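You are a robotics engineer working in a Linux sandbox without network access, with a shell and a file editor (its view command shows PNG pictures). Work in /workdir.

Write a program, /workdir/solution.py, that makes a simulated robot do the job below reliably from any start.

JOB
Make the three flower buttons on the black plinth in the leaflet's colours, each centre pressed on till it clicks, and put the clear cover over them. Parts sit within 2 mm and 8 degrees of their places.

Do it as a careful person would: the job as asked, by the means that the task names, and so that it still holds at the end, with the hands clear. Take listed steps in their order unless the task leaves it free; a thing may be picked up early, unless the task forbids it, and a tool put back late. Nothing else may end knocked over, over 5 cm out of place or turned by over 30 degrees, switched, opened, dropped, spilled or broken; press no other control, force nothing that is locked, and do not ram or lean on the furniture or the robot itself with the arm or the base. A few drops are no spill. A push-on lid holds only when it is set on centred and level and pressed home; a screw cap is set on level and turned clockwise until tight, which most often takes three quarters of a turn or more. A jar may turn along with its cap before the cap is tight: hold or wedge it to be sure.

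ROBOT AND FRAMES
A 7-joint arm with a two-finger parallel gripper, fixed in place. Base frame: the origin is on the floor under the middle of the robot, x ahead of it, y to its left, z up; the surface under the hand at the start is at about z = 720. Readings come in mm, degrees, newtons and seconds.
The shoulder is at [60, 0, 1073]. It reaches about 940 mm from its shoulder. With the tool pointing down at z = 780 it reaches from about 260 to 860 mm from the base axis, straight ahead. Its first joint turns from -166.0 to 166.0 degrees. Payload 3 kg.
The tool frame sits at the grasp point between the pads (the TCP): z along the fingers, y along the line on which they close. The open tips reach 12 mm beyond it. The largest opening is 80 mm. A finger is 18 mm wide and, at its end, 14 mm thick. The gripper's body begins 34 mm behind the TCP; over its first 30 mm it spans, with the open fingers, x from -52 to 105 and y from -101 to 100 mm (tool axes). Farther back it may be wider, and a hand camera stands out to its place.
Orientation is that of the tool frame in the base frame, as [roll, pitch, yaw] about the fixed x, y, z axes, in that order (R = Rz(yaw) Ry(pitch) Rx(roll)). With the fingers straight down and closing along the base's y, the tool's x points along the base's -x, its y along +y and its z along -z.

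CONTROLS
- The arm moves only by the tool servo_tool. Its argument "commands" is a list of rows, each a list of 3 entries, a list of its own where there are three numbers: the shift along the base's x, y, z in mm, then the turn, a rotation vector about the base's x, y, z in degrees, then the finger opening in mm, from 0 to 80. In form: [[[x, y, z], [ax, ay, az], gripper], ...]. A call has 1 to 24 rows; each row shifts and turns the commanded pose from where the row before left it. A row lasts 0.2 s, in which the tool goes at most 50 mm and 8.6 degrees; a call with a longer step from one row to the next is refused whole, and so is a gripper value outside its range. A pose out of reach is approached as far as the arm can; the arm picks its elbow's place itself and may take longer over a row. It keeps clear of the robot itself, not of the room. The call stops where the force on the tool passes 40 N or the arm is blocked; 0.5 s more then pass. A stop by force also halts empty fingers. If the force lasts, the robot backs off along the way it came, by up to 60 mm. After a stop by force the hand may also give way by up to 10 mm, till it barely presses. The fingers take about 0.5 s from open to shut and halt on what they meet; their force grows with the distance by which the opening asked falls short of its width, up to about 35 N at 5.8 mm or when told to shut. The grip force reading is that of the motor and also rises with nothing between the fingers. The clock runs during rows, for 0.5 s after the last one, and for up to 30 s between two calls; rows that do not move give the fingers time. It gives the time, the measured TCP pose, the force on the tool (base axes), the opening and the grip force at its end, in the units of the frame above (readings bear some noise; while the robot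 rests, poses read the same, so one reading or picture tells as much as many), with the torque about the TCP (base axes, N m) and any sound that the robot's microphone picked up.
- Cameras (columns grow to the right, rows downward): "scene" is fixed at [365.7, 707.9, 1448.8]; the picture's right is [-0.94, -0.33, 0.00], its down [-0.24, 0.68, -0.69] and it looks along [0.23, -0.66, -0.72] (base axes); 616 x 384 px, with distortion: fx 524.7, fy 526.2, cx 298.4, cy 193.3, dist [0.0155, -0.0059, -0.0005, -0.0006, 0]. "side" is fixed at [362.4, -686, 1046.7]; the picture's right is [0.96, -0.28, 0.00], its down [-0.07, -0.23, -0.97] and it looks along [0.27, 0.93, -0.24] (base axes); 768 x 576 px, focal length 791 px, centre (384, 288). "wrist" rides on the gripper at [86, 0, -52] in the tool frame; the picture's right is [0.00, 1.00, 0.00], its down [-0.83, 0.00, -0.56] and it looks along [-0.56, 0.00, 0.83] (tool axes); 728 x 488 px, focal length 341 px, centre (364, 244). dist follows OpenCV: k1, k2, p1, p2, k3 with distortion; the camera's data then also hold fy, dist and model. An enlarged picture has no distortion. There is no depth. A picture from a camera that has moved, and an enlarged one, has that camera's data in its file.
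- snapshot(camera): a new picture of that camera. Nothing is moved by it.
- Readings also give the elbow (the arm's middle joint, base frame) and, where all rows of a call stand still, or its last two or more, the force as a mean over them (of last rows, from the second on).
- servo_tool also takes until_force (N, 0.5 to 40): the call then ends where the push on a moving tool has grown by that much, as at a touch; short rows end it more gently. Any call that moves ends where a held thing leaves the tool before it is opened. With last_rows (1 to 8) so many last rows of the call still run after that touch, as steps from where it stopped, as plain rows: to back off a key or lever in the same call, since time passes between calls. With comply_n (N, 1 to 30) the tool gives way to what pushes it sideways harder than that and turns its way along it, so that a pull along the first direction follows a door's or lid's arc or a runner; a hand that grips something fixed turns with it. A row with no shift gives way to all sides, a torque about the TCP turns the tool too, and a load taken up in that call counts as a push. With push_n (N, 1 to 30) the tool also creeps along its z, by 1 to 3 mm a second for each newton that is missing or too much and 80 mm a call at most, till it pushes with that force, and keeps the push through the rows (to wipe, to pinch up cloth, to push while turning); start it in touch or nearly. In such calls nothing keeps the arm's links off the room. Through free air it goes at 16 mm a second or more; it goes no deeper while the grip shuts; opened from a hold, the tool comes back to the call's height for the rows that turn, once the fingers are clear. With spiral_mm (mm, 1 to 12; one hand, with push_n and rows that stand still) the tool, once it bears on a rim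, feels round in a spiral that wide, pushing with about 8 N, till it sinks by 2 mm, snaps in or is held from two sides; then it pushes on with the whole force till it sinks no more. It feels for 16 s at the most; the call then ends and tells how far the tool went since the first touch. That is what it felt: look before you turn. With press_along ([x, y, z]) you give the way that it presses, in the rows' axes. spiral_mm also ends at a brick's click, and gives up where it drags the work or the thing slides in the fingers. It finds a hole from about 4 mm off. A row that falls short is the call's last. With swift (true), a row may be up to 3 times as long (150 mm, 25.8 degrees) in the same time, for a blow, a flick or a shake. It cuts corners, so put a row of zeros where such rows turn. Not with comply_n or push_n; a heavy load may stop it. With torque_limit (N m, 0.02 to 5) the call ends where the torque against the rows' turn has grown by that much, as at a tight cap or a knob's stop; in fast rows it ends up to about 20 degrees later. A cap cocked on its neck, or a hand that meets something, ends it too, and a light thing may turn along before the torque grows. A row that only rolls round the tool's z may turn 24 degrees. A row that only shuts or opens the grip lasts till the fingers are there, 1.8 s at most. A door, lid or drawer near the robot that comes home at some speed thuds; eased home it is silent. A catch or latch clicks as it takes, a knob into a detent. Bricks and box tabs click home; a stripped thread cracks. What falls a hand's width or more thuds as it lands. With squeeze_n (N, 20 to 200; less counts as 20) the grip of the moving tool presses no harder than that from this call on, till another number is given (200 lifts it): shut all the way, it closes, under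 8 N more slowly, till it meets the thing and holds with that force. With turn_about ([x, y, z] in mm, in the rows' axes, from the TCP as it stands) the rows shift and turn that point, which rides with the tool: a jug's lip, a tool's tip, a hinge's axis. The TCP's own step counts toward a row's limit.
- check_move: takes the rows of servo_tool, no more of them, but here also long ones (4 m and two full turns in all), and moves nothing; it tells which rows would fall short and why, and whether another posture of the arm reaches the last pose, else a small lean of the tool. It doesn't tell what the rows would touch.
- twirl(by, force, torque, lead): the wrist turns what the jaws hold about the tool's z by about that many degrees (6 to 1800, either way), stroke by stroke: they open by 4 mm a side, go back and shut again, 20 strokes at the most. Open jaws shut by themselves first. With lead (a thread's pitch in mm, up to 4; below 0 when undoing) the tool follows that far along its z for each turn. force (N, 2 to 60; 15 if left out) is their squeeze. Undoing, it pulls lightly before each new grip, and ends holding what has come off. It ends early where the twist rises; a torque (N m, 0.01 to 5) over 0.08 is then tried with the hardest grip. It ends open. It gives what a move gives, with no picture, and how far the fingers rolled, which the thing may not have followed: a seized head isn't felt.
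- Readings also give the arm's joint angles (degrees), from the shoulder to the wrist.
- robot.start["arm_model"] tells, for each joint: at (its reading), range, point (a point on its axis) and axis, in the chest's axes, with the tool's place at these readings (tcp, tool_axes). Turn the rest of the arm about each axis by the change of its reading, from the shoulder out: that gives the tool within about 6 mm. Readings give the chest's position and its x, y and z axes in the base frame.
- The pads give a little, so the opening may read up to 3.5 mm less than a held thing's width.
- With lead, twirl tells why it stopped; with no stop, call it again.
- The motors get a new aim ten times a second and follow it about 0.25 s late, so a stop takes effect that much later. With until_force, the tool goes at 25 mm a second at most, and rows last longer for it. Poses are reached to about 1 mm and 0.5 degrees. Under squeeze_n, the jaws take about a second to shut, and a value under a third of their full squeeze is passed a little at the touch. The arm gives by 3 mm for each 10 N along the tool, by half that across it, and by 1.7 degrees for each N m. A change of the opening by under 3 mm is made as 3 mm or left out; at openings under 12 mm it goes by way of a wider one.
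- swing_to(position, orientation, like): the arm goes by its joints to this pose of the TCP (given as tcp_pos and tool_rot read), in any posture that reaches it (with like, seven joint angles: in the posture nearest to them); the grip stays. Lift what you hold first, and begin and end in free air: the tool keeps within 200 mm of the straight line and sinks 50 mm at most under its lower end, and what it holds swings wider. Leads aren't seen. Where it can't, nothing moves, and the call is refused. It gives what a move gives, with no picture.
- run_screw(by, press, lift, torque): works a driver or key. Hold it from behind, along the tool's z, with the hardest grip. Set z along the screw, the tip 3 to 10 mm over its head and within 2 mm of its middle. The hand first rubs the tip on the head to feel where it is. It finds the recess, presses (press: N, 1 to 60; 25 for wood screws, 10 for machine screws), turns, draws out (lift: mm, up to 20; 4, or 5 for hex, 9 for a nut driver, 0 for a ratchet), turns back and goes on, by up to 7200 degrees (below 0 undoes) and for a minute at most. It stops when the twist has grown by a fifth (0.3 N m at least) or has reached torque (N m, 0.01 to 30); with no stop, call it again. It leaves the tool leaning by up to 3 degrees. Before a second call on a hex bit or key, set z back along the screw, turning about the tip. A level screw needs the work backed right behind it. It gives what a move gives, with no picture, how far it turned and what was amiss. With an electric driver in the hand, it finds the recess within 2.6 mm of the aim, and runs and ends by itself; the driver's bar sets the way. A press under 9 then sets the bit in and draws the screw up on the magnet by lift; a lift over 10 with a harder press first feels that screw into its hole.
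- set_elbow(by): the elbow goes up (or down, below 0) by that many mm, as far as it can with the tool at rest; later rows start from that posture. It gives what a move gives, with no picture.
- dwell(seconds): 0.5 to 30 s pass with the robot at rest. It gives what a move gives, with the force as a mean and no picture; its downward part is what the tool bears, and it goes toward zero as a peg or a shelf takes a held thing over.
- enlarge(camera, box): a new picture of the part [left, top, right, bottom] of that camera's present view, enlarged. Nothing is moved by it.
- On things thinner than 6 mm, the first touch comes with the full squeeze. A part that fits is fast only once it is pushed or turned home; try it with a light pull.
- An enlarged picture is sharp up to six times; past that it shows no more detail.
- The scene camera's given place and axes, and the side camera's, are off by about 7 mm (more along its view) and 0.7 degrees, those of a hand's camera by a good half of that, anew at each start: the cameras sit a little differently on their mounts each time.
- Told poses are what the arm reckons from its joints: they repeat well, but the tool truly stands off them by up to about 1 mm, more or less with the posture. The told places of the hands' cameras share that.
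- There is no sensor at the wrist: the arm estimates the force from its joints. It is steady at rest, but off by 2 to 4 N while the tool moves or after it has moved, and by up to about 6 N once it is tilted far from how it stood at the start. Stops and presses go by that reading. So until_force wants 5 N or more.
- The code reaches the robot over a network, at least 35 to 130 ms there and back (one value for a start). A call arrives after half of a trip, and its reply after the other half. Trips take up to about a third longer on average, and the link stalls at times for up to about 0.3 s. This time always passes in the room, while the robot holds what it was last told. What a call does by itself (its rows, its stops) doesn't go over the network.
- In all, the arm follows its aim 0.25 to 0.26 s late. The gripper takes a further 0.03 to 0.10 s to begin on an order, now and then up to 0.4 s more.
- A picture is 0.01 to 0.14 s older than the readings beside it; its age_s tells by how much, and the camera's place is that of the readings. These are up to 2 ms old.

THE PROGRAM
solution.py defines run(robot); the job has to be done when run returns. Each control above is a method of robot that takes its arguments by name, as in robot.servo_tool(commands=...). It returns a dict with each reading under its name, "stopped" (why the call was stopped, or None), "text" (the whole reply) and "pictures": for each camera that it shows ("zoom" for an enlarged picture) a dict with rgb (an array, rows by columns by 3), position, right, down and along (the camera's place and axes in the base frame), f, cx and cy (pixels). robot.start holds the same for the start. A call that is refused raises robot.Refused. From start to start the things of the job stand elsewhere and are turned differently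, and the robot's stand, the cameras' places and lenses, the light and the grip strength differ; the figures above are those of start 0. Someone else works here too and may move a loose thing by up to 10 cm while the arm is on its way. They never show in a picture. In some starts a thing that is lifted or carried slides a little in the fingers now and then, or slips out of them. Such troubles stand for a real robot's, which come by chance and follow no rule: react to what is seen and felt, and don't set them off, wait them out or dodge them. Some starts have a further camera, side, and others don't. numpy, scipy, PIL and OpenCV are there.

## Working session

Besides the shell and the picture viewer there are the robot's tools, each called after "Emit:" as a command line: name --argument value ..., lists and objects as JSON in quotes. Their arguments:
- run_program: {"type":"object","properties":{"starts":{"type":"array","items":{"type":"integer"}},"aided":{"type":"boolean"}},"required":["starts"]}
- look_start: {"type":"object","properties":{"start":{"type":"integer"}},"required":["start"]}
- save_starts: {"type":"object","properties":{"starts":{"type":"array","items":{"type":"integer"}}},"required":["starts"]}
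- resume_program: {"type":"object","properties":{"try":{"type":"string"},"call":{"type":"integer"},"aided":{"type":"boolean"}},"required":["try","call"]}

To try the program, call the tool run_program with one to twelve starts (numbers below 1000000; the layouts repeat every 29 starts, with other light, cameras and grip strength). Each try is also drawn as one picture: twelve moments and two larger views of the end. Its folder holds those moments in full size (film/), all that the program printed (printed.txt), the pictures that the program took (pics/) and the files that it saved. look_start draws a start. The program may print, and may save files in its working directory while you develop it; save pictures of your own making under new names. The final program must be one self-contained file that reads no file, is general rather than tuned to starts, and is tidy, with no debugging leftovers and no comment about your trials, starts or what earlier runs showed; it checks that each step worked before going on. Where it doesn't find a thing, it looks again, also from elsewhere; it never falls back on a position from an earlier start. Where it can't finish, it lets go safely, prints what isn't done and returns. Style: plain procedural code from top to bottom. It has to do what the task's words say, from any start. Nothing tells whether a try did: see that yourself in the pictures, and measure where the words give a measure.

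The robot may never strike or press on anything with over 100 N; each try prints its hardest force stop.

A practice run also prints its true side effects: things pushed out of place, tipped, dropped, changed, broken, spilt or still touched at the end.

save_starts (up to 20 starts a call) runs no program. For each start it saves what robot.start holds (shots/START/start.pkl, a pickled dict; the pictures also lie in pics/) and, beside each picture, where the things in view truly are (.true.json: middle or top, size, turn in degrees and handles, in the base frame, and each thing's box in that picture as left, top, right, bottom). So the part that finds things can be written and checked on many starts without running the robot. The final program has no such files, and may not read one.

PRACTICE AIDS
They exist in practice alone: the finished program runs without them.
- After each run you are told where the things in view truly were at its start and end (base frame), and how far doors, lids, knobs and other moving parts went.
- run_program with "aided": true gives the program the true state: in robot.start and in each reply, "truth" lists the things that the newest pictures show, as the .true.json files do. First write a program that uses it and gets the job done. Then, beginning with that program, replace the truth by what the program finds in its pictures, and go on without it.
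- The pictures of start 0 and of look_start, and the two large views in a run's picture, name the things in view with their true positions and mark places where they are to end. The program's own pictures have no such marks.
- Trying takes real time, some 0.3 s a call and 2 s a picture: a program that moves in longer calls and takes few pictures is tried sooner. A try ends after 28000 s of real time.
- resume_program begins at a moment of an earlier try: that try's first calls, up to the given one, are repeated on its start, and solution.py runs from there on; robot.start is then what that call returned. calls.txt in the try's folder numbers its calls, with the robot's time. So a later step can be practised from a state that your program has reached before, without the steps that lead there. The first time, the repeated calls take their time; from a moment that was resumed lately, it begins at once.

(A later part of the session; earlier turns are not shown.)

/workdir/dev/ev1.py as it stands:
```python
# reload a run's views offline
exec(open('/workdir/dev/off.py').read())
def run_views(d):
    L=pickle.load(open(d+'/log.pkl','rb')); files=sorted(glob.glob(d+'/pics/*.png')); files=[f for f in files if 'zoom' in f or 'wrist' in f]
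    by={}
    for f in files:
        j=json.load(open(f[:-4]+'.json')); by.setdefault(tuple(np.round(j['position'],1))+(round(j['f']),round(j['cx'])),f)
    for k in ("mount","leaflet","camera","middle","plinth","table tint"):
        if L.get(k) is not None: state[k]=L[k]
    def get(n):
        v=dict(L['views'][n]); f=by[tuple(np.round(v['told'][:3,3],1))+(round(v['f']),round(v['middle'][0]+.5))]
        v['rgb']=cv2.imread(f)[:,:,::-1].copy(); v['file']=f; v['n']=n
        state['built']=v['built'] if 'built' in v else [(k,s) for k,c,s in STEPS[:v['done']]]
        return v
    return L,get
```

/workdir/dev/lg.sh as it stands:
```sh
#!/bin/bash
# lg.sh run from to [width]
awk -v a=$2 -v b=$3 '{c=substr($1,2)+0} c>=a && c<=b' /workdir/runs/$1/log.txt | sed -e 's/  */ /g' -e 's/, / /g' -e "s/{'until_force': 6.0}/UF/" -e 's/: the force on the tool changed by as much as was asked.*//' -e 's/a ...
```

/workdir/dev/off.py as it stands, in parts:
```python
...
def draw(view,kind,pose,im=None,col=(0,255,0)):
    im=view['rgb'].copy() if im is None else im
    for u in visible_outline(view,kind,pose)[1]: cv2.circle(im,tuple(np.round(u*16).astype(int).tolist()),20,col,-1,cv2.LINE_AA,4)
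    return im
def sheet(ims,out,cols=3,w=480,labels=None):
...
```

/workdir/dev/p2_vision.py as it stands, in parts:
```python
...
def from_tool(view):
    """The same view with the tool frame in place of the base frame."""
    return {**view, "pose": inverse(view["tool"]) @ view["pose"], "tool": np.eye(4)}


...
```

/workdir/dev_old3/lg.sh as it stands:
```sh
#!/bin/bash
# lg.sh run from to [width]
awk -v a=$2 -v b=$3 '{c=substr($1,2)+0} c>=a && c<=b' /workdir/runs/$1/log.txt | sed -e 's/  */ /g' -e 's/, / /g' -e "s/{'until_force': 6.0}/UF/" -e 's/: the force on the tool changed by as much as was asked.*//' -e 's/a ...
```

Emit:
resume_program --try "038_start70" --call 316 --aided true

```text
start 70: the program ran to its end; ended at 434 s after 15 calls; force stops 0; side effects: none; picture: runs/043_start70/film.png
truly, at the start (base frame, mm): sample plinth middle [652.0, 124.0, 733.0], turned -86.0 degrees; button back middle [527.0, -23.0, 730.0], turned -112.0 degrees; large orange petal ring middle [653.0, 389.0, 742.0], turned -91.0 degrees; small white petal ring middle [728.0, 318.0, 742.0], turned -60.0 degrees; button back middle [798.0, -12.0, 730.0], turned 161.0 degrees; large pink petal ring middle [729.0, 388.0, 742.0], turned -74.0 degrees; small yellow petal ring middle [578.0, 320.0, 742.0], turned -43.0 degrees; button back middle [576.0, 101.0, 730.0], turned 71.0 degrees; large green petal ring middle [579.0, 390.0, 742.0], turned -57.0 degrees; small red petal ring middle [653.0, 320.0, 742.0], turned -26.0 degrees; clear cover middle [765.0, 112.0, 737.0], turned -97.0 degrees; button centre middle [736.0, -98.0, 725.0], turned 137.0 degrees; button centre middle [497.0, 122.0, 725.0], turned -173.0 degrees; button centre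 middle [506.0, 18.0, 725.0], turned -169.0 degrees
truly, at the end (base frame, mm): sample plinth middle [653.0, 124.0, 733.0], turned -86.0 degrees; large orange petal ring middle [648.0, 178.0, 751.0], turned -89.0 degrees; small white petal ring middle [650.0, 179.0, 754.0], turned 21.0 degrees; button back middle [657.0, 69.0, 751.0], turned 161.0 degrees; large pink petal ring middle [654.0, 124.0, 751.0], turned -17.0 degrees; small yellow petal ring middle [654.0, 124.0, 754.0], turned 21.0 degrees; large green petal ring middle [658.0, 69.0, 751.0], turned -15.0 degrees; small red petal ring middle [657.0, 69.0, 754.0], turned 22.0 degrees; clear cover middle [765.0, 112.0, 737.0], turned -97.0 degrees; button centre middle [653.0, 124.0, 761.0], turned -146.0 degrees; button centre middle [497.0, 122.0, 725.0], turned -173.0 degrees; button centre middle [649.0, 179.0, 761.0], turned -162.0 degrees; parts rail middle [665.0, -45.0, 729.0], turned 0.0 degrees; peg board middle [653.0, 356.0, 733.0], turned -91.0 degrees; leaflet middle [939.0, 129.0, 853.0], turned -88.0 degrees; sieve lid middle [700.0, -207.0, 737.0], turned -90.0 degrees
423.9 [654.1, 123.8, 769.4] [-2.0, -0.7, 1.4] [-0.11, -0.18, 0.03] 22.3 0.1 ['heard: pop'] None
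[('large pin', 751.0, -16.0), ('small yel', 754.0, 21.0), ('button ce', 763.0, -145.0)]
425.0 [653.2, 123.4, 782.6] [-1.3, -2.3, 1.4] [0.24, -0.01, 0.04] 22.3 0.0 [] None
426.4 [653.3, 123.7, 782.7] [-1.1, -1.6, 1.0] [0.07, -0.03, 0.07] 0.0 29.1 [] None
[('large pin', 751.0, -16.0), ('small yel', 754.0, 21.0), ('button ce', 763.0, -145.0)]
428.2 [654.0, 123.7, 781.5] [-1.7, -0.4, 1.6] [0.04, -0.09, 0.01] 0.0 28.8 [] stopped in row 6: the force on the tool changed by as much as was asked; the commanded pose now lies on the row's line, as far along as the tool got
429.0 [654.2, 123.7, 781.3] [-2.3, -0.7, 4.6] [0.06, -0.08, 0.0] 0.0 29.2 [] None
429.8 [654.1, 123.5, 781.2] [-1.6, 0.0, 6.5] [0.07, -0.09, 0.0] 0.0 29.1 [] None
430.6 [654.0, 123.8, 780.1] [-2.3, -2.0, 6.8] [0.09, -0.07, -0.04] 0.0 28.7 ['heard: snap'] None
431.4 [654.2, 123.7, 780.0] [-3.0, -0.6, 10.6] [0.11, -0.07, -0.03] 0.0 29.2 [] None
432.1 [654.5, 123.6, 780.0] [-3.5, -0.7, 12.6] [0.1, -0.06, -0.04] 0.0 29.0 [] None
432.9 [654.8, 124.2, 779.9] [-4.3, -2.0, 16.2] [0.04, -0.03, -0.05] 0.0 28.7 [] None
[('large pin', 751.0, -16.0), ('small yel', 754.0, 21.0), ('button ce', 761.0, -145.0)]
434.0 [653.3, 123.4, 791.8] [-0.9, -0.9, -0.7] [0.02, -0.09, 0.0] 0.0 29.2 [] None
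[('large pin', 751.0, -17.0), ('small yel', 754.0, 21.0), ('button ce', 761.0, -146.0)]
```

```bash
cd /workdir/dev; ./lg.sh 038_start74 44 72 175 | grep -v "^\[[0-9]* [0-9]*s\] s[0-9]* g" ; ./lg.sh 038_start74 100 123 175; grep -h "mount" ../runs/038_start7[0134]/log.txt ../runs/038_start80/log.txt
```

```text
[44 86s] s10 UF g15 [648.9 -136.4 742.3] [-179.9 0.2 96.7] F [0.3 -0.1 0.8] o 15.1 J [-8 42 -5 112 7 27 66]
[45 88s] PICK back None [ 0.45 0. 13.39] yaw 97.5 tilt 180.0
[49 94s] see_plinth seats 0.90 [676.62 74.56 745.14] yaw -95.5 tilt 0.0 | tool [ 0.94 0.14 42.58] yaw -81.9 tilt 179.7 pic 49
[50 94s] see_held back 0.96 [-0.17 -0.26 13.56] yaw 97.5 tilt 179.7 | tool [-0.17 -0.26 13.56] yaw 97.5 tilt 179.7 pic 50
[50 94s] HELD back [-0.17 -0.26 13.56] yaw 97.5 tilt 179.7
[54 100s] s8 UF g0 [676.1 74.7 767.2] [179.9 0.3 -177.9] F [-1.4 1.3 2.1] o 6.0 J [-3 40 10 109 -12 31 13] !! stopped in row 7
[55 102s] s9 {'until_force': 12.0} g0 [676.0 74.3 766.5] [-180.0 0.4 -178.0] F [-4.7 -1.8 11.6] o 6.0 J [-3 40 10 110 -12 31 13]
[55 102s] INSERT back False off [-0.34 -0.51 4.8 ] F [-4.7 -1.8 11.6]
[59 106s] see_plinth seats 0.88 [676.74 74.26 745.13] yaw -95.5 tilt 0.0 | tool [ 0.39 -0.71 42.86] yaw -82.5 tilt 179.5 pic 59
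[60 106s] see_held back 0.95 [-0.15 -0.25 13.36] yaw 97.5 tilt 179.5 | tool [-0.15 -0.25 13.36] yaw 97.5 tilt 179.5 pic 60
[60 106s] HELD back [-0.15 -0.25 13.36] yaw 97.5 tilt 179.5
[68 115s] s8 UF g0 [676.5 74.4 766.8] [179.9 0.3 -178.0] F [-0.9 0.6 2.0] o 6.0 J [-3 40 10 109 -12 31 13] !! stopped in row 4
[69 118s] s9 {'until_force': 12.0} g0 [676.1 74.4 766.7] [179.9 0.2 -178.0] F [-3.1 -1.0 2.9] o 6.0 J [-3 40 10 109 -12 31 13] !! stopped in row 9
[69 118s] INSERT back False off [-0.44 -0.07 5.21] F [-3.1 -1. 2.9]
[100 159s] s4 g0 [672.4 20.5 784.3] [179.7 5.9 179.7] F [-0.8 -1.7 -1.8] o 5.8 J [-6 36 7 116 -10 22 9]
[101 160s] s2 g0 [672.5 20.4 805.3] [179.7 5.9 179.7] F [-1.2 -0.6 -0.4] o 5.8 J [-6 33 8 117 -10 24 9]
[102 162s] s4 g0 [672.1 20.1 789.4] [179.7 5.9 179.7] F [0.7 -1.2 0.7] o 5.8 J [-6 35 7 117 -10 23 9]
[103 162s] see_plinth seats 0.86 [677.37 74.5 745.15] yaw -95.3 tilt 0.0 | tool [-0.44 54.2 44.53] yaw -85.1 tilt 174.1 pic 103
[104 162s] see_held back 0.80 [ 0.91 -0.29 14.25] yaw 164.9 tilt 172.8 | tool [ 0.91 -0.29 14.25] yaw 164.9 tilt 172.8 pic 104
[104 162s] HELD back [ 0.91 -0.29 14.25] yaw 164.9 tilt 172.8
[105 164s] s2 g0 [670.9 19.9 771.5] [179.8 7.2 179.7] F [-0.2 -0.4 -1.2] o 5.8 J [-5 37 6 117 -11 19 10]
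[106 165s] s2 g0 [671.9 20.2 771.0] [179.8 7.2 179.7] F [-1.2 -1.1 0.3] o 5.8 J [-5 38 6 117 -11 19 10]
[107 166s] s2 g0 [671.4 20.2 771.6] [179.8 7.2 179.7] F [0.3 -0.3 0.4] o 5.8 J [-5 37 6 117 -11 19 10]
[108 168s] s8 UF g0 [670.6 19.4 768.2] [179.8 7.2 179.7] F [-1.5 -0.4 0.6] o 5.8 J [-5 38 6 117 -11 19 10] !! stopped in row 5
[109 170s] s9 {'until_force': 12.0} g0 [671.0 19.1 767.5] [179.8 7.2 179.7] F [-0.3 -0.7 1.4] o 6.0 J [-5 38 6 117 -11 19 10] !! stopped in row 9
[109 170s] INSERT back False off [-0.46 -0.87 5.13] F [-0.3 -0.7 1.4]
[110 172s] s4 g0 [671.6 20.4 783.0] [179.8 7.2 179.7] F [-1.0 -0.7 -0.8] o 6.0 J [-6 36 7 117 -11 20 10]
[111 173s] s2 g0 [671.5 20.0 805.7] [179.8 7.1 179.7] F [0.0 -0.1 -0.3] o 6.0 J [-6 33 7 118 -10 22 9]
[112 174s] s4 g0 [671.1 19.8 787.9] [179.8 7.2 179.7] F [-0.8 0.1 -0.1] o 6.0 J [-6 35 7 118 -10 21 10]
[113 174s] see_plinth seats 0.83 [677.85 74.7 745.15] yaw -95.3 tilt 0.0 | tool [-0.96 54.68 43.6 ] yaw -85.0 tilt 172.8 pic 113
[114 174s] see_held back 0.73 [ 1.23 -0.21 14.12] yaw 164.8 tilt 170.3 | tool [ 1.23 -0.21 14.12] yaw 164.8 tilt 170.3 pic 114
[114 174s] HELD back [ 1.23 -0.21 14.12] yaw 164.8 tilt 170.3
[115 176s] s2 g0 [671.2 20.7 771.9] [-180.0 9.5 179.7] F [0.8 -1.1 0.9] o 6.0 J [-4 37 5 118 -12 16 11]
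[116 177s] s2 g0 [672.5 19.9 770.8] [179.8 10.0 179.7] F [-0.4 -0.2 0.1] o 6.0 J [-4 37 5 118 -12 15 11]
[117 178s] s2 g0 [671.4 20.0 771.7] [-179.5 9.6 179.8] F [0.1 0.4 -0.4] o 6.0 J [-4 37 4 118 -12 15 11]
[118 180s] s8 UF g0 [670.8 19.7 768.7] [-179.5 9.6 179.8] F [0.8 -0.6 1.1] o 6.0 J [-4 38 4 118 -12 15 11] !! stopped in row 4
[119 183s] s10 {'until_force': 12.0} g0 [670.8 19.5 768.3] [-180.0 9.4 179.7] F [-1.2 -0.6 0.6] o 6.0 J [-4 38 5 118 -12 15 11] !! stopped in row 10
[120 189s] s3 {'push_n': 8.0 'spiral_mm': 3.0 'press_along': [0.0 0.0 -1.0]} g0 [666.8 18.5 764.0] [-179.9 11.0 -179.3] F [0.6 0.0 1.3] o 6.0 J [-4 38 4 120 -12 12 10] !! the 
[120 189s] INSERT back True off [-4.46 -1.65 1.78] F [0.6 0. 1.3]
[121 190s] s3 g14 [666.7 18.5 763.9] [-179.9 11.0 -179.3] F [0.6 0.0 0.3] o 14.2 J [-4 38 4 120 -12 12 10]
[122 192s] s6 g14 [666.8 18.3 795.8] [-179.9 11.0 -179.4] F [1.1 -0.1 -2.3] o 14.2 J [-5 33 6 121 -11 15 10]
[123 192s] sits_right back 0.97 [669.47 18.37 748.27] yaw -99.2 tilt 0.8 | tool [ 6.71 0.1 46.73] yaw -80.4 tilt 169.8 pic 123
[123 192s] PLACE back None 2 True
[13 16s] mount [-1.55 -2.49 -1.85  0.76 -0.15  0.03] score 0.88
[13 16s] mount [ 0.35 -4.71 -3.23 -0.24  0.18 -0.44] score 0.88
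[13 16s] mount [-0.26 -2.    0.22 -0.28  0.14  0.03] score 0.87
[13 17s] mount [ 2.08  0.21  2.86  0.06  0.29 -0.03] score 0.86
[13 16s] mount [-1.13  0.87 -6.69 -0.13  0.21  0.12] score 0.88
```

```bash
cd /workdir/dev; sed -n 215,437p p2_vision.py
```

```text
    step = rectangle(STEP[0], STEP[1], 0.0, 3.0)
    for seat, x in enumerate(SEATS):
        if ("large", seat) in state["built"]:
            step = step[~behind_cylinder(step[:, :3] - [x, 0, 0], eye - [x, 0, 0], 21.0, 3.0, 10.0)]
    return np.vstack([step, seats_outline(eye)])


def cover_outline(eye):
    """The rounded box, which is lighter than what lies behind it, and the inner edge of its rim."""
    half_x, half_y, height = COVER
    rings = [(ROUNDING * np.cos(angle), ROUNDING * (np.sin(angle) - 1.0)) for angle in np.linspace(0, np.pi / 2, 5)] + [(ROUNDING, -height)]
    corner = np.vstack([radius * direction(np.linspace(0, 90, 5)) + [half_x - ROUNDING, half_y - ROUNDING, z] for radius, z in rings])
    surface = np.vstack([corner * [x, y, 1] for x in (1, -1) for y in (1, -1)])
    return np.vstack([silhouette(surface, eye, 200, 1.0), rectangle(half_x - WALL, half_y - WALL, -height, 5.0)])


def fingers_outline(eye):
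    """Edges of the fully open fingers, in the tool frame."""
    one = np.vstack([line(start, end, 0.8, trim=1.0) for start, end in FINGER_EDGES])
    return np.vstack([one, one * [1, -1, 1, 1, -1, 1, 1]])


def outline(kind, eye):
    if kind in PETALS:
        return ring_outline(eye, kind)
    if kind == "post":
        return post_outline(eye, 6.0)
    return {"back": back_outline, "centre": centre_outline, "plinth": plinth_outline, "seats": seats_outline,
            "cover": cover_outline, "bare centre": bare_centre_outline, "fingers": fingers_outline}[kind](eye)


def visible_outline(view, kind, pose):
    """Points of the thing's outline that the view shows: own frame, pixels, pixel normals and signs."""
    edges = outline(kind, apply(inverse(pose), view["pose"][:3, 3]))
    points = apply(pose, edges[:, :3])
    edges = edges[in_picture(view, points) if kind == "fingers" else in_sight(view, points, kind in ("plinth", "seats"))]
    pixels = project(view, apply(pose, edges[:, :3]))
    along = unit(project(view, apply(pose, edges[:, :3] + 0.1 * edges[:, 3:6])) - pixels)
    return edges[:, :3], pixels, np.c_[along[:, 1], -along[:, 0]], edges[:, 6]


# ---------------------------------------------------------------- fitting outlines to pictures

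# How far a fit may move a thing: when it stands square on the table, when its height and tilt are about known,
# when its tilt is, when neither is, and when the fit only makes up for the error of one view.
SQUARE = (3.0, 3.0, 0.4, 0.02, 0.02, 10.0)
RESTING = (3.0, 3.0, 0.4, 0.3, 0.3, 10.0)
LEVEL = (3.0, 3.0, 3.0, 0.3, 0.3, 10.0)
LEANING = (4.0, 4.0, 4.0, 12.0, 12.0, 12.0)
ONE_VIEW = (1.0, 1.0, 0.1, 1.0, 1.0, 1.0)


def edges_of(image, kind, blur, scale):
    """The edge field of a picture with so many pixels to the mm. For the shiny centres, with their strong shadows, only sharp edges count."""
    if kind == "centre":
        image = 2.4 * (image - cv2.GaussianBlur(image, (0, 0), max(0.3 * scale, 1.5)))
    return edge_field(image, blur, 0.005 if kind == "cover" else 0.012)


def field_of(view, kind, point, blur):
    scale = pixels_per_mm(view, point)
    blur = round(max(blur * scale, 1.0) * 2) / 2
    if (kind, blur) not in view:
        view[kind, blur] = edges_of(tones(view, kind), kind, blur, scale)
    return view[kind, blur]


def socket_sign(view, pose):
    """For a centre with its underside to the camera: 1 if a sharp step lies within a smooth ring, else -1. Otherwise 0."""
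    if unit(view["pose"][:3, 3] - pose[:3, 3]) @ pose[:3, 2] > -0.7 or pixels_per_mm(view, pose[:3, 3]) < 4.0:
        return 0.0
    rings = apply(pose, [circle(SOCKET_RADIUS + beyond, 0.0, 36)[:, :3] for beyond in (-0.5, 0.5, 1.5, 2.5)])
    steps = abs(np.diff(sample(tones(view, "centre"), project(view, rings))[..., 0], axis=0)).mean(1)
    return 1.0 if steps[0] > 2.0 * (steps[1] + steps[2] + 0.02) else -1.0


def rim_shading(views, kind, pose):
    """How much more the brightness of a ring's upper face bends near the petals' rims than farther in; None if no view shows it."""
    offset, radius = PETALS[kind]
    petals, profiles = np.repeat(np.arange(5) * 72.0, 3), []
    arcs = direction((petals + np.tile([-40.0, 0.0, 40.0], 5))[:, None] + np.linspace(-14.0, 14.0, 15))
    face = offset * direction(petals)[:, None, None] + (radius - np.arange(1.0, 5.0, 0.2))[:, None, None] * arcs[:, None] + [0, 0, 1.5]
    for view in views:
        points = apply(fit([view], kind, pose, ONE_VIEW, (0.8, 0.5, 0.4)), face)
        if unit(view["pose"][:3, 3] - pose[:3, 3]) @ pose[:3, 2] > 0.6:
            profiles.extend(sample(tones(view, "plain")[..., 0], project(view, points)).mean(2)[in_sight(view, points[:, 0, 7])])
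    if not profiles:
        return None
    light = gaussian_filter1d(profiles, 0.8, axis=1, mode="nearest")
    bends = np.percentile(abs(light[:, :-6] - 2 * light[:, 3:-3] + light[:, 6:]), 75, axis=0)
    return float(bends[2] - bends[11:].mean())


def agreement(views, kind, pose):
    """From 0 to about 1: how well the pictures' edges run along the thing's outline."""
    votes, count = 0.0, 0
    for view in views:
        _, pixels, normals, signs = visible_outline(view, kind, pose)
        if len(pixels):
            vote = (sample(field_of(view, kind, pose[:3, 3], 0.15), pixels) * doubled(normals)).sum(1)
            if kind == "cover":
                right, left = sample(tones(view, kind), pixels + np.array([-3.0, 3.0])[:, None, None] * normals)[..., 0]
                vote *= signs * (left - right) >= 0.0
            votes, count = votes + vote.sum() + 0.25 * len(vote) * (kind == "centre" and socket_sign(view, pose)), count + len(vote)
    return float(votes / max(count, 20))


def best_shift(views, kind, pose, span, step):
    """The level shift within the span (one for both x and y, or one each) at which the outline meets most edges: (score, pose)."""
    offsets = [np.arange(-(reach // step), reach // step + 1) * step for reach in np.broadcast_to(span, 2)]
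    grid = np.stack(np.meshgrid(*offsets, [0.0]), -1).reshape(-1, 3)
    total, count = np.zeros(len(grid)), 0
    for view in views:
        points, _, normals, _ = visible_outline(view, kind, pose)
        if len(points):
            pixels = project(view, apply(pose, points)[None] + grid[:, None])
            total += (sample(field_of(view, kind, pose[:3, 3], 0.7 * step), pixels) * doubled(normals)).sum((1, 2))
            count += len(points)
    best = int(np.argmax(total))
    return total[best] / max(count, 20), shift(*grid[best]) @ pose


def find_edges(view, kind, pose, reach):
    """The picture's edges within reach of the outline: own points, found pixels, normals, px per mm, weights."""
    points, pixels, normals, signs = visible_outline(view, kind, pose)
    scale = pixels_per_mm(view, pose[:3, 3])
    if not len(points):
        return points, pixels, normals, scale, signs
    reach = max(reach * scale, 2.5)
    across = np.linspace(-1.25, 1.25, 51) * reach
    along = np.linspace(-1, 1, 5) * max(0.3 * scale, 1.0)
    spots = (pixels[:, None, None] + across[None, :, None, None] * normals[:, None, None]
             + along[None, None, :, None] * (normals[:, ::-1] * [1, -1])[:, None, None])
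    spacing = across[1] - across[0]
    blur = max(1.0, 0.08 * scale, 0.08 * reach) / spacing
    slope = gaussian_filter1d(sample(tones(view, kind), spots).mean(2), blur, axis=1, order=1, mode="nearest") * blur
    strength = np.linalg.norm(slope, axis=2) * (signs[:, None] * slope[..., 0] >= 0)
    peaks = np.zeros_like(strength)
    peaks[:, 1:-1] = strength[:, 1:-1] * (strength[:, 1:-1] >= np.maximum(strength[:, :-2], strength[:, 2:]))
    index = np.clip(np.argmax(peaks * np.exp(-(across / reach) ** 2), 1), 1, len(across) - 2)
    before, peak, after = (strength[np.arange(len(index)), index + k] for k in (-1, 0, 1))
    fine = np.clip(0.5 * (after - before) / np.maximum(2 * peak - before - after, 1e-9), -0.5, 0.5)
    weights = peak ** 2 / (peak ** 2 + 0.012 ** 2) * (index > 1)
    return points, pixels + normals * (across[index] + fine * spacing)[:, None], normals, scale, weights


def edge_misses(view, pose, edges):
    points, pixels, normals, scale, _ = edges
    return ((project(view, apply(pose, points)) - pixels) * normals).sum(1) / scale


def fit(views, kind, pose, slack, reaches=(1.5, 0.8, 0.5, 0.4), prior=None):
    """The pose at which the outline lies on the edges. The slack says how far it may be from the prior."""
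    prior = pose if prior is None else prior
    slack = np.array(slack, float)
    for reach in reaches:
        edges = [find_edges(view, kind, pose, reach) for view in views]
        weights = np.concatenate([e[4] for e in edges])
        for _ in range(4):
            trials = [pose] + [nudged(pose, 0.01 * row) for row in np.eye(6)]
            misses = np.array([np.concatenate([edge_misses(v, trial, e) for v, e in zip(views, edges)]) for trial in trials])
            slopes = (misses[1:] - misses[0]) / 0.01
            trust = weights / (1 + (misses[0] / (0.3 * reach)) ** 2) ** 2 / 0.3 ** 2
            normal = (slopes * trust) @ slopes.T + np.diag(slack ** -2)
            pull = (slopes * trust) @ misses[0] + difference(prior, pose) / slack ** 2
            pose = nudged(pose, -np.linalg.solve(normal, pull))
    return pose


def best_fit(views, kind, guesses, span, slack):
    """Try each guess within the span and fit the most promising ones: (agreement, pose)."""
    step = {"centre": 0.25, "bare centre": 0.25, "back": 0.4, "post": 0.2, "fingers": 1.0}.get(kind, 0.5)
    reaches = (min(3.0 * step, 1.5), min(1.6 * step, 0.8), 0.5, 0.4)
    ranked = sorted((best_shift(views, kind, guess, span, step) for guess in guesses), key=lambda pair: -pair[0])
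    poses = [fit(views, kind, pose, slack, reaches) for _, pose in ranked[:3]]
    return max(((agreement(views, kind, pose), pose) for pose in poses), key=lambda pair: pair[0])


# ---------------------------------------------------------------- how the hand camera sits on its mount

def matched_rays(views):
    """Features that two views share: rows of both views' numbers and both rays in the cameras' axes."""
    sift = cv2.SIFT_create(contrastThreshold=0.012, enable_precise_upscale=True)
    found = [sift.detectAndCompute(cv2.cvtColor(view["rgb"], cv2.COLOR_RGB2GRAY), None) for view in views]
    rays = [[(*((spot.pt - view["middle"]) / view["f"]), 1.0) for spot in spots] for view, (spots, _) in zip(views, found)]
    rows = []
    for a, b in combinations([index for index in range(len(views)) if len(rays[index]) > 1], 2):
        for best, second in cv2.BFMatcher().knnMatch(found[a][1], found[b][1], k=2):
            if best.distance < 0.8 * second.distance:
                rows.append((a, b, *rays[a][best.queryIdx], *rays[b][best.trainIdx]))
    return np.reshape(rows, (-1, 8))


def triangulate(views, matches, mount):
    """Per match: the point, by how much its two rays miss each other, and whether they cross well."""
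    poses = np.array([view["told"] @ mount for view in views])
    a, b = poses[matches[:, 0].astype(int)], poses[matches[:, 1].astype(int)]
    ray_a, ray_b = (unit(np.einsum("nij,nj->ni", p[:, :3, :3], r)) for p, r in ((a, matches[:, 2:5]), (b, matches[:, 5:])))
    normal, base = np.cross(ray_a, ray_b), b[:, :3, 3] - a[:, :3, 3]
    square = (normal ** 2).sum(1) + 1e-9
    far_a, far_b = ((np.cross(base, ray) * normal).sum(1) / square for ray in (ray_b, ray_a))
    sound = (np.minimum(far_a, far_b) > 150.0) & (np.minimum(far_a, far_b) < 800.0) & (square > 0.02)
    return a[:, :3, 3] + far_a[:, None] * ray_a, (unit(normal) * base).sum(1), sound


def solve_mount(views, matches):
    """The camera's error on its mount, and how sure it is: the turn from shared features, the shift from the fingers."""
    _, misses, sound = triangulate(views, matches, np.eye(4))
    matches = matches[sound & (abs(misses) < 15.0)]
    place, spread, error = np.zeros(3), 4.0, np.zeros(6)
    own = [{**view, "pose": np.eye(4)} for view in views]
    for span in (15.0, 2.0):
        def residuals(values):
            return np.r_[triangulate(views, matches, mount_pose(values))[1], 0.5 * (values[:3] - place) / spread, values[3:]]

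        error = least_squares(residuals, error, loss="cauchy", f_scale=0.7).x
        tool = inverse(state["camera"] @ mount_pose(np.r_[place, error[3:]]))
        guesses = [shift(z=z) @ tool for z in np.arange(-1.6, 1.61, 0.08) * span]
        score, tool = best_fit(own, "fingers", guesses, span, (9, 9, 9, 0.01, 0.01, 0.01))
        place, spread = inverse(tool @ state["camera"])[:3, 3], 0.1
    return mount_pose(np.r_[place, error[3:]]), score
```

```bash
cd /workdir/dev; cat > q2.py <<'E'
exec(open('/workdir/dev/ev1.py').read())
import re
from multiprocessing import Pool
def one(d):
    L,get=run_views(d); log=open(d+'/log.txt').read()
    F=[f for f in L['fits'] if f[0]=='see_plinth']; zs={}
    for who,kind,score,pose,ns in F:
        v=get(ns[0]); 
        if not len(v['load']): continue
        k=STEPS[len(state['built'])][0]; state['turns']={}
        p=fit([v],'plinth',pose,(3,3,3,0.05,0.05,1),(0.8,0.5,0.4)); q=fit([v],'seats',pose,(3,3,3,0.05,0.05,1),(0.8,0.5,0.4))
        zs.setdefault(k,[]).append((p[2,3],q[2,3]))
    picks=[float(m[1]) for m in re.finditer(r'g0 \[[-\d.]+, [-\d.]+, ([\d.]+)\][^\n]*\n[^\n]*PICK centre None \[',log)]
    held=[float(m[1].split()[2]) for m in re.finditer(r'PICK centre None \[(.*?)\]',log)]
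    sn=[]
    for m in re.finditer(r'g0 \[[-\d.]+, [-\d.]+, ([\d.]+)\] \[[-\d.]+, ([-\d.]+), [^\n]*heard: snap',log):
        pk=list(re.finditer(r'g0 \[[-\d.]+, [-\d.]+, ([\d.]+)\] \[[-\d.]+, ([-\d.]+), [^\n]*\n[^\n]*PICK centre None \[',log[:m.start()]))[-1]
        if abs(float(m[2]))<2 and abs(float(pk[2]))<2 and float(pk[1])<740: sn.append(float(m[1])-(float(pk[1])-720)-9)
    miss=''.join(x[0] for x in re.findall(r'INSERT (\w+) False',log))
    return '%s chk %.1f snap %s | '%(d[-11:],F[0][3][2,3]-747,np.round(np.array(sn)-747,1))+' '.join('%s %.1f/%.1f'%(k[:2],*(np.median(z,0)-747)) for k,z in zs.items())+' '+miss
D=sorted(glob.glob('/workdir/runs/037*')+glob.glob('/workdir/runs/038*'))
with Pool(2) as P:
    for s in P.imap(one,D): print(s)
E
python3 q2.py
```

```text
037_start58 chk 0.2 snap [-0.3 -0.2] | ba 0.5/0.4 la 1.0/1.1 sm 0.3/-0.1 ce 0.5/0.4 co 0.3/0.3 
037_start60 chk 0.5 snap [0.5 0.3] | ba 1.1/1.3 la 0.7/0.7 sm 0.1/-0.1 ce 0.0/0.1 co -0.0/-0.1 
037_start61 chk 1.7 snap [-0.1  0.4  0. ] | ba 1.4/1.6 la 1.2/1.3 sm 0.7/0.7 ce 0.8/0.8 co 1.3/1.3 lllssc
037_start64 chk 0.6 snap [-0.4 -0.4 -0.2] | ba 1.3/0.7 la 0.4/0.8 sm 0.2/0.1 ce 1.8/1.5 co 0.8/1.1 
037_start67 chk -0.3 snap [-0.1  0.   0.1] | ba 0.0/-0.1 la 0.2/0.2 sm -0.1/-0.1 ce 0.3/0.3 co -0.0/0.1 
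038_start70 chk 0.1 snap [ 0.  -0.4  0.5] | ba 0.7/0.5 la 0.9/0.9 sm 1.1/1.0 ce 1.3/1.3 co 0.5/0.5 ss
038_start71 chk -0.7 snap [-0.1 -0.3] | ba -0.0/-0.2 la 0.3/0.7 sm 0.0/0.1 ce -0.1/-0.0 co 0.7/0.6 lls
038_start72 chk 0.4 snap [-0.2  0.  -0.2] | ba 0.4/1.7 la 1.0/0.9 sm 0.6/0.6 ce 0.5/0.3 co 0.3/0.6 
038_start73 chk 0.5 snap [ 0.1 -0.2 -0.2] | ba 0.5/0.5 la 0.0/0.1 sm 0.4/0.5 ce 0.3/0.3 co 0.2/0.3 llss
038_start74 chk -1.9 snap [ 0.   0.6 -0.3] | ba -1.0/-1.0 la -1.2/-1.1 sm -1.2/-1.2 ce -1.2/-1.0 co -1.0/-0.8 bbbbcccc
038_start75 chk 1.1 snap [ 0.  -0.1  0.1] | ba 0.6/1.0 la 0.6/0.6 sm 0.5/0.5 ce 0.2/0.2 co 0.9/1.0 s
038_start76 chk 0.4 snap [ 0.3 -0.1 -0.2] | ba -0.0/0.4 la 0.3/0.2 sm 0.0/0.1 ce -0.0/0.0 co -0.3/0.1 
038_start77 chk 0.5 snap [-0.3 -0.1 -0.3] | ba 0.9/0.6 la 0.7/0.9 sm 0.7/0.8 ce 0.6/0.6 co 0.1/0.1 
038_start78 chk 0.4 snap [0.1 0.  0. ] | ba 0.4/0.6 la 0.7/0.8 sm 0.4/0.4 ce 0.1/0.3 co 0.3/0.2 
038_start79 chk 0.3 snap [0.2 0.3 0. ] | ba 0.3/0.6 la 0.5/0.5 sm 0.2/0.2 ce 0.6/0.7 co -0.5/-0.5 
038_start80 chk 0.3 snap [-0.1  0.2] | ba 0.5/0.5 la 0.6/1.0 sm 0.3/0.3 ce -0.1/-0.1 co 0.3/0.0 llll
038_start81 chk 0.5 snap [ 0.  -0.1 -0.3] | ba 0.2/-0.3 la 0.5/1.1 sm 0.6/0.7 ce 0.5/0.6 co 0.2/0.1 
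```

```bash
cd /workdir/dev; sed -n 1,60p p2_vision.py | grep -v "^$" | head -60; sed -n 128,214p p2_vision.py
```

```text
# ---------------------------------------------------------------- pictures
def told_pose(picture):
    pose = shift(*picture["position"])
    axes = np.column_stack([picture["right"], picture["down"], picture["along"]])
    pose[:3, :3] = Rotation.from_matrix(axes).as_matrix()
    return pose
def mount_pose(error):
    return shift(*error[:3]) @ turn(*error[3:])
def hand_view(picture):
    """A picture of the hand camera, with the camera's true pose and the fingers that stand in it."""
    told = told_pose(picture)
    return {"rgb": np.ascontiguousarray(picture["rgb"]), "told": told, "pose": told @ state["mount"],
            "f": picture["f"], "middle": np.array([picture["cx"], picture["cy"]]) - 0.5,
            "tool": told @ inverse(state["camera"]), "opening": state["opening"], "load": state["load"]}
def from_tool(view):
    """The same view with the tool frame in place of the base frame."""
    return {**view, "pose": inverse(view["tool"]) @ view["pose"], "tool": np.eye(4)}
def project(view, points):
    local = (np.asarray(points, float) - view["pose"][:3, 3]) @ view["pose"][:3, :3]
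    return view["middle"] + view["f"] * local[..., :2] / np.maximum(local[..., 2:], 1.0)
def pixels_per_mm(view, point):
    return view["f"] / max((point - view["pose"][:3, 3]) @ view["pose"][:3, 2], 1.0)
def sample(image, pixels):
    """The image at these pixels, which may have any shape."""
    flat = pixels.reshape(-1, 2).astype(np.float32)
    padded = np.resize(flat, (-(-len(flat) // 1024), 1024, 2))
    values = cv2.remap(image, padded, None, cv2.INTER_LINEAR, borderMode=cv2.BORDER_REPLICATE)
    return values.reshape(-1, *image.shape[2:])[:len(flat)].reshape(pixels.shape[:-1] + image.shape[2:])
def finger_boxes(opening):
    """Boxes (low corner, high corner) in the tool frame that the fingers fill."""
    inner = opening / 2
    one = [((-9, inner, -8), (9, inner + 14.5, TIP)), ((-10, inner + 9, -18), (10, inner + 21, -8)),
           ((-11, inner + 12, -34), (11, inner + 27, -18))]
    other = [((low[0], -high[1], low[2]), (high[0], -low[1], high[2])) for low, high in one]
    return np.array(one + other, float)
def screens(view, with_load):
    """The boxes in the tool frame that hide the room: the fingers and, if asked for, a load other than the clear cover."""
    load = view["load"]
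    opaque = with_load and 0.0 < abs(load).max(initial=0.0) < 60.0
    return list(finger_boxes(view["opening"])) + ([(load.min(0), load.max(0))] if opaque else [])
def in_picture(view, points):
    part = (heights - points[:, 2]) / np.where(abs(rays[:, 2]) < 1e-6, 1e-6, rays[:, 2])
    crossing = points[:, :2] + part[..., None] * rays[:, :2]
    return ((part > 0) & (np.linalg.norm(crossing, axis=-1) < radius)).any(0)


def post_outline(eye, bare_from):
    side = POST_RADIUS * direction(bearing(eye) + 90.0)
    edges = [circle(POST_RADIUS - 1.0, POST_HEIGHT, 20, 1.0)]
    if np.hypot(*eye[:2]) > 0.4 * abs(eye[2]):
        edges += [line(s * side + [0, 0, bare_from + 0.5], s * side + [0, 0, POST_HEIGHT - 1.8], 0.8) for s in (1, -1)]
    return np.vstack(edges)


def revolved(profile):
    return np.vstack([circle(radius, z, 48)[:, :3] for radius, z in profile])


def back_aslant(eye):
    """Seen from the side or from below: the disc, the stub that points toward the eye and what shows of the other."""
    near, far = (POST_PROFILE, SHANK_PROFILE) if eye[2] > -1.0 else (SHANK_PROFILE, POST_PROFILE)
    (radius, root), end = near[0], near[-1][1]
    disc = np.vstack([silhouette(revolved(DISC_PROFILE), eye, 72), circle(*DISC_PROFILE[0 if eye[2] > -1.0 else -1], 60)])
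    stub, other = np.vstack([silhouette(revolved(near), eye, 40), circle(*near[-1], 20)]), silhouette(revolved(far), eye, 40)
    hidden = behind_cylinder(other[:, :3], eye, DISC_RADIUS + 0.5, -3.0, 0.0) | (abs(other[:, 2] + 1.5) < 1.7)
    return np.vstack([disc[~behind_cylinder(disc[:, :3], eye, radius + 0.5, root, end)], stub[abs(stub[:, 2] - root) > 0.2], other[~hidden]])


def back_outline(eye):
    if unit(eye)[2] < 0.55:
        return back_aslant(eye)
    upper, lower = circle(DISC_RADIUS, 0.0, 72), circle(DISC_RADIUS, -2.0, 72)
    facing = unit(upper[:, :3]) @ unit(eye)
    upper[facing < 0.15, 6] = 1.0
    upper = upper[~behind_cylinder(upper[:, :3], eye, POST_RADIUS + 0.7, 0.5, POST_HEIGHT)]
    return np.vstack([upper, lower[facing > 0.35], post_outline(eye, 0.0)])


def ring_outline(eye, kind):
    offset, radius = PETALS[kind]
    rounding = 1.4
    petals = np.repeat(np.arange(5) * 72.0, 17)
    angles = petals + np.tile(np.linspace(-72, 72, 17), 5)
    spine = offset * direction(petals) + (radius - rounding) * direction(angles)
    along = direction(angles + 90)
    outward = unit(np.cross(along, eye - spine)) * np.sign(eye[2])
    return np.c_[spine + rounding * outward, along, np.zeros(len(spine))]


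def silhouette(surface, eye, count, sign=0.0):
    """The outline of the convex body that these points span."""
    ahead = unit(surface.mean(0) - eye)
    right = unit(np.cross(ahead, [0.3, 0.2, 1.0]))
    rays = surface - eye
    flat = 100 * np.c_[rays @ right, rays @ np.cross(ahead, right)] / (rays @ ahead)[:, None]
    order = cv2.convexHull(flat.astype(np.float32), clockwise=True, returnPoints=False)[:, 0]
    corners = surface[np.r_[order, order[0]]]
    run = np.r_[0, np.cumsum(np.linalg.norm(np.diff(corners, axis=0), axis=1))]
    steps = np.linspace(0, run[-1], count, endpoint=False)
    points, before, after = (np.column_stack([np.interp((steps + by) % run[-1], run, axis) for axis in corners.T]) for by in (0, -0.7, 0.7))
    return np.c_[points, unit(after - before), np.full(count, sign)]


def bare_centre_outline(eye):
    return silhouette(revolved(CENTRE_PROFILE), eye, 64)


def centre_outline(eye):
    """The silhouette with the underside's edges, or with the shoulder where the bright dome meets the wall that mirrors the table."""
    if unit(eye)[2] < -0.2:
        return np.vstack([bare_centre_outline(eye), circle(CENTRE_PROFILE[0][0], 0.0, 40), circle(SOCKET_RADIUS, 0.0, 30)])
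    shoulder = circle(6.85, 7.3, 60, 1.0)
    return np.vstack([bare_centre_outline(eye), shoulder[(shoulder[:, :2] @ unit(eye[:2]) > -2.0) & (unit(eye)[2] > 0.4)]])


def seats_outline(eye):
    """On each seat the hole or the widest part, a ring as it was last seen to be turned."""
    edges = []
    for seat, x in enumerate(SEATS):
        kind = "large" if seat in state["turns"] else next((kind for kind in ("large", "back") if (kind, seat) in state["built"]), None)
        pose = shift(x, 0, SEATED.get(kind, 0.0)) @ turn(z=state["turns"].get(seat, 0.0))
        own = outline(kind, apply(inverse(pose), eye)) if kind else circle(HOLE_RADIUS, 0.0, 36, -1.0)
        edges.append(np.c_[apply(pose, own[:, :3]), own[:, 3:6] @ pose[:3, :3].T, own[:, 6]])
    return np.vstack(edges)


def plinth_outline(eye):
    """The seats, and the step's upper edges where no part hides them."""
```

```bash
cd /workdir/dev; grep -n "PROFILE =\|^HOLE\|^POST\|^DISC\|^SEATED\|^BACK\|^SOCKET" p1_geom.py; cat > q3.py <<'E'
exec(open('/workdir/dev/ev1.py').read())
L,get=run_views('/workdir/runs/038_start74'); ims=[]
for who,kind,score,pose,ns in L['fits']:
    if ns[0] in (49,50,103,104):
        v=get(ns[0]); 
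        if who=='see_held': v=from_tool(v)
        ims.append(draw(v,kind,pose))
sheet(ims,'m.png',2,728)
E
python3 q3.py
```

```text
28:HOLE_RADIUS = 5.6
32:DISC_RADIUS, POST_RADIUS, POST_HEIGHT, BACK_FOOT = 12.0, 3.5, 11.0, 9.0
33:DISC_PROFILE, SHANK_PROFILE = ((12.0, 0.0), (12.0, -2.0), (11.0, -3.0)), ((4.8, -3.0), (4.8, -7.5), (3.3, -9.0))
34:POST_PROFILE = ((3.5, 0.0), (3.5, 9.3), (2.5, 11.0))
40:CENTRE_PROFILE = ((7.5, 0.0), (7.5, 6.0), (7.3, 7.24), (6.74, 8.35), (5.85, 9.24), (4.74, 9.8), (3.5, 10.0))
41:SOCKET_RADIUS = 4.4
46:SEATED = {"back": 3.0, "large": 4.5, "small": 7.5, "centre": 9.0, "cover": 28.0}
```

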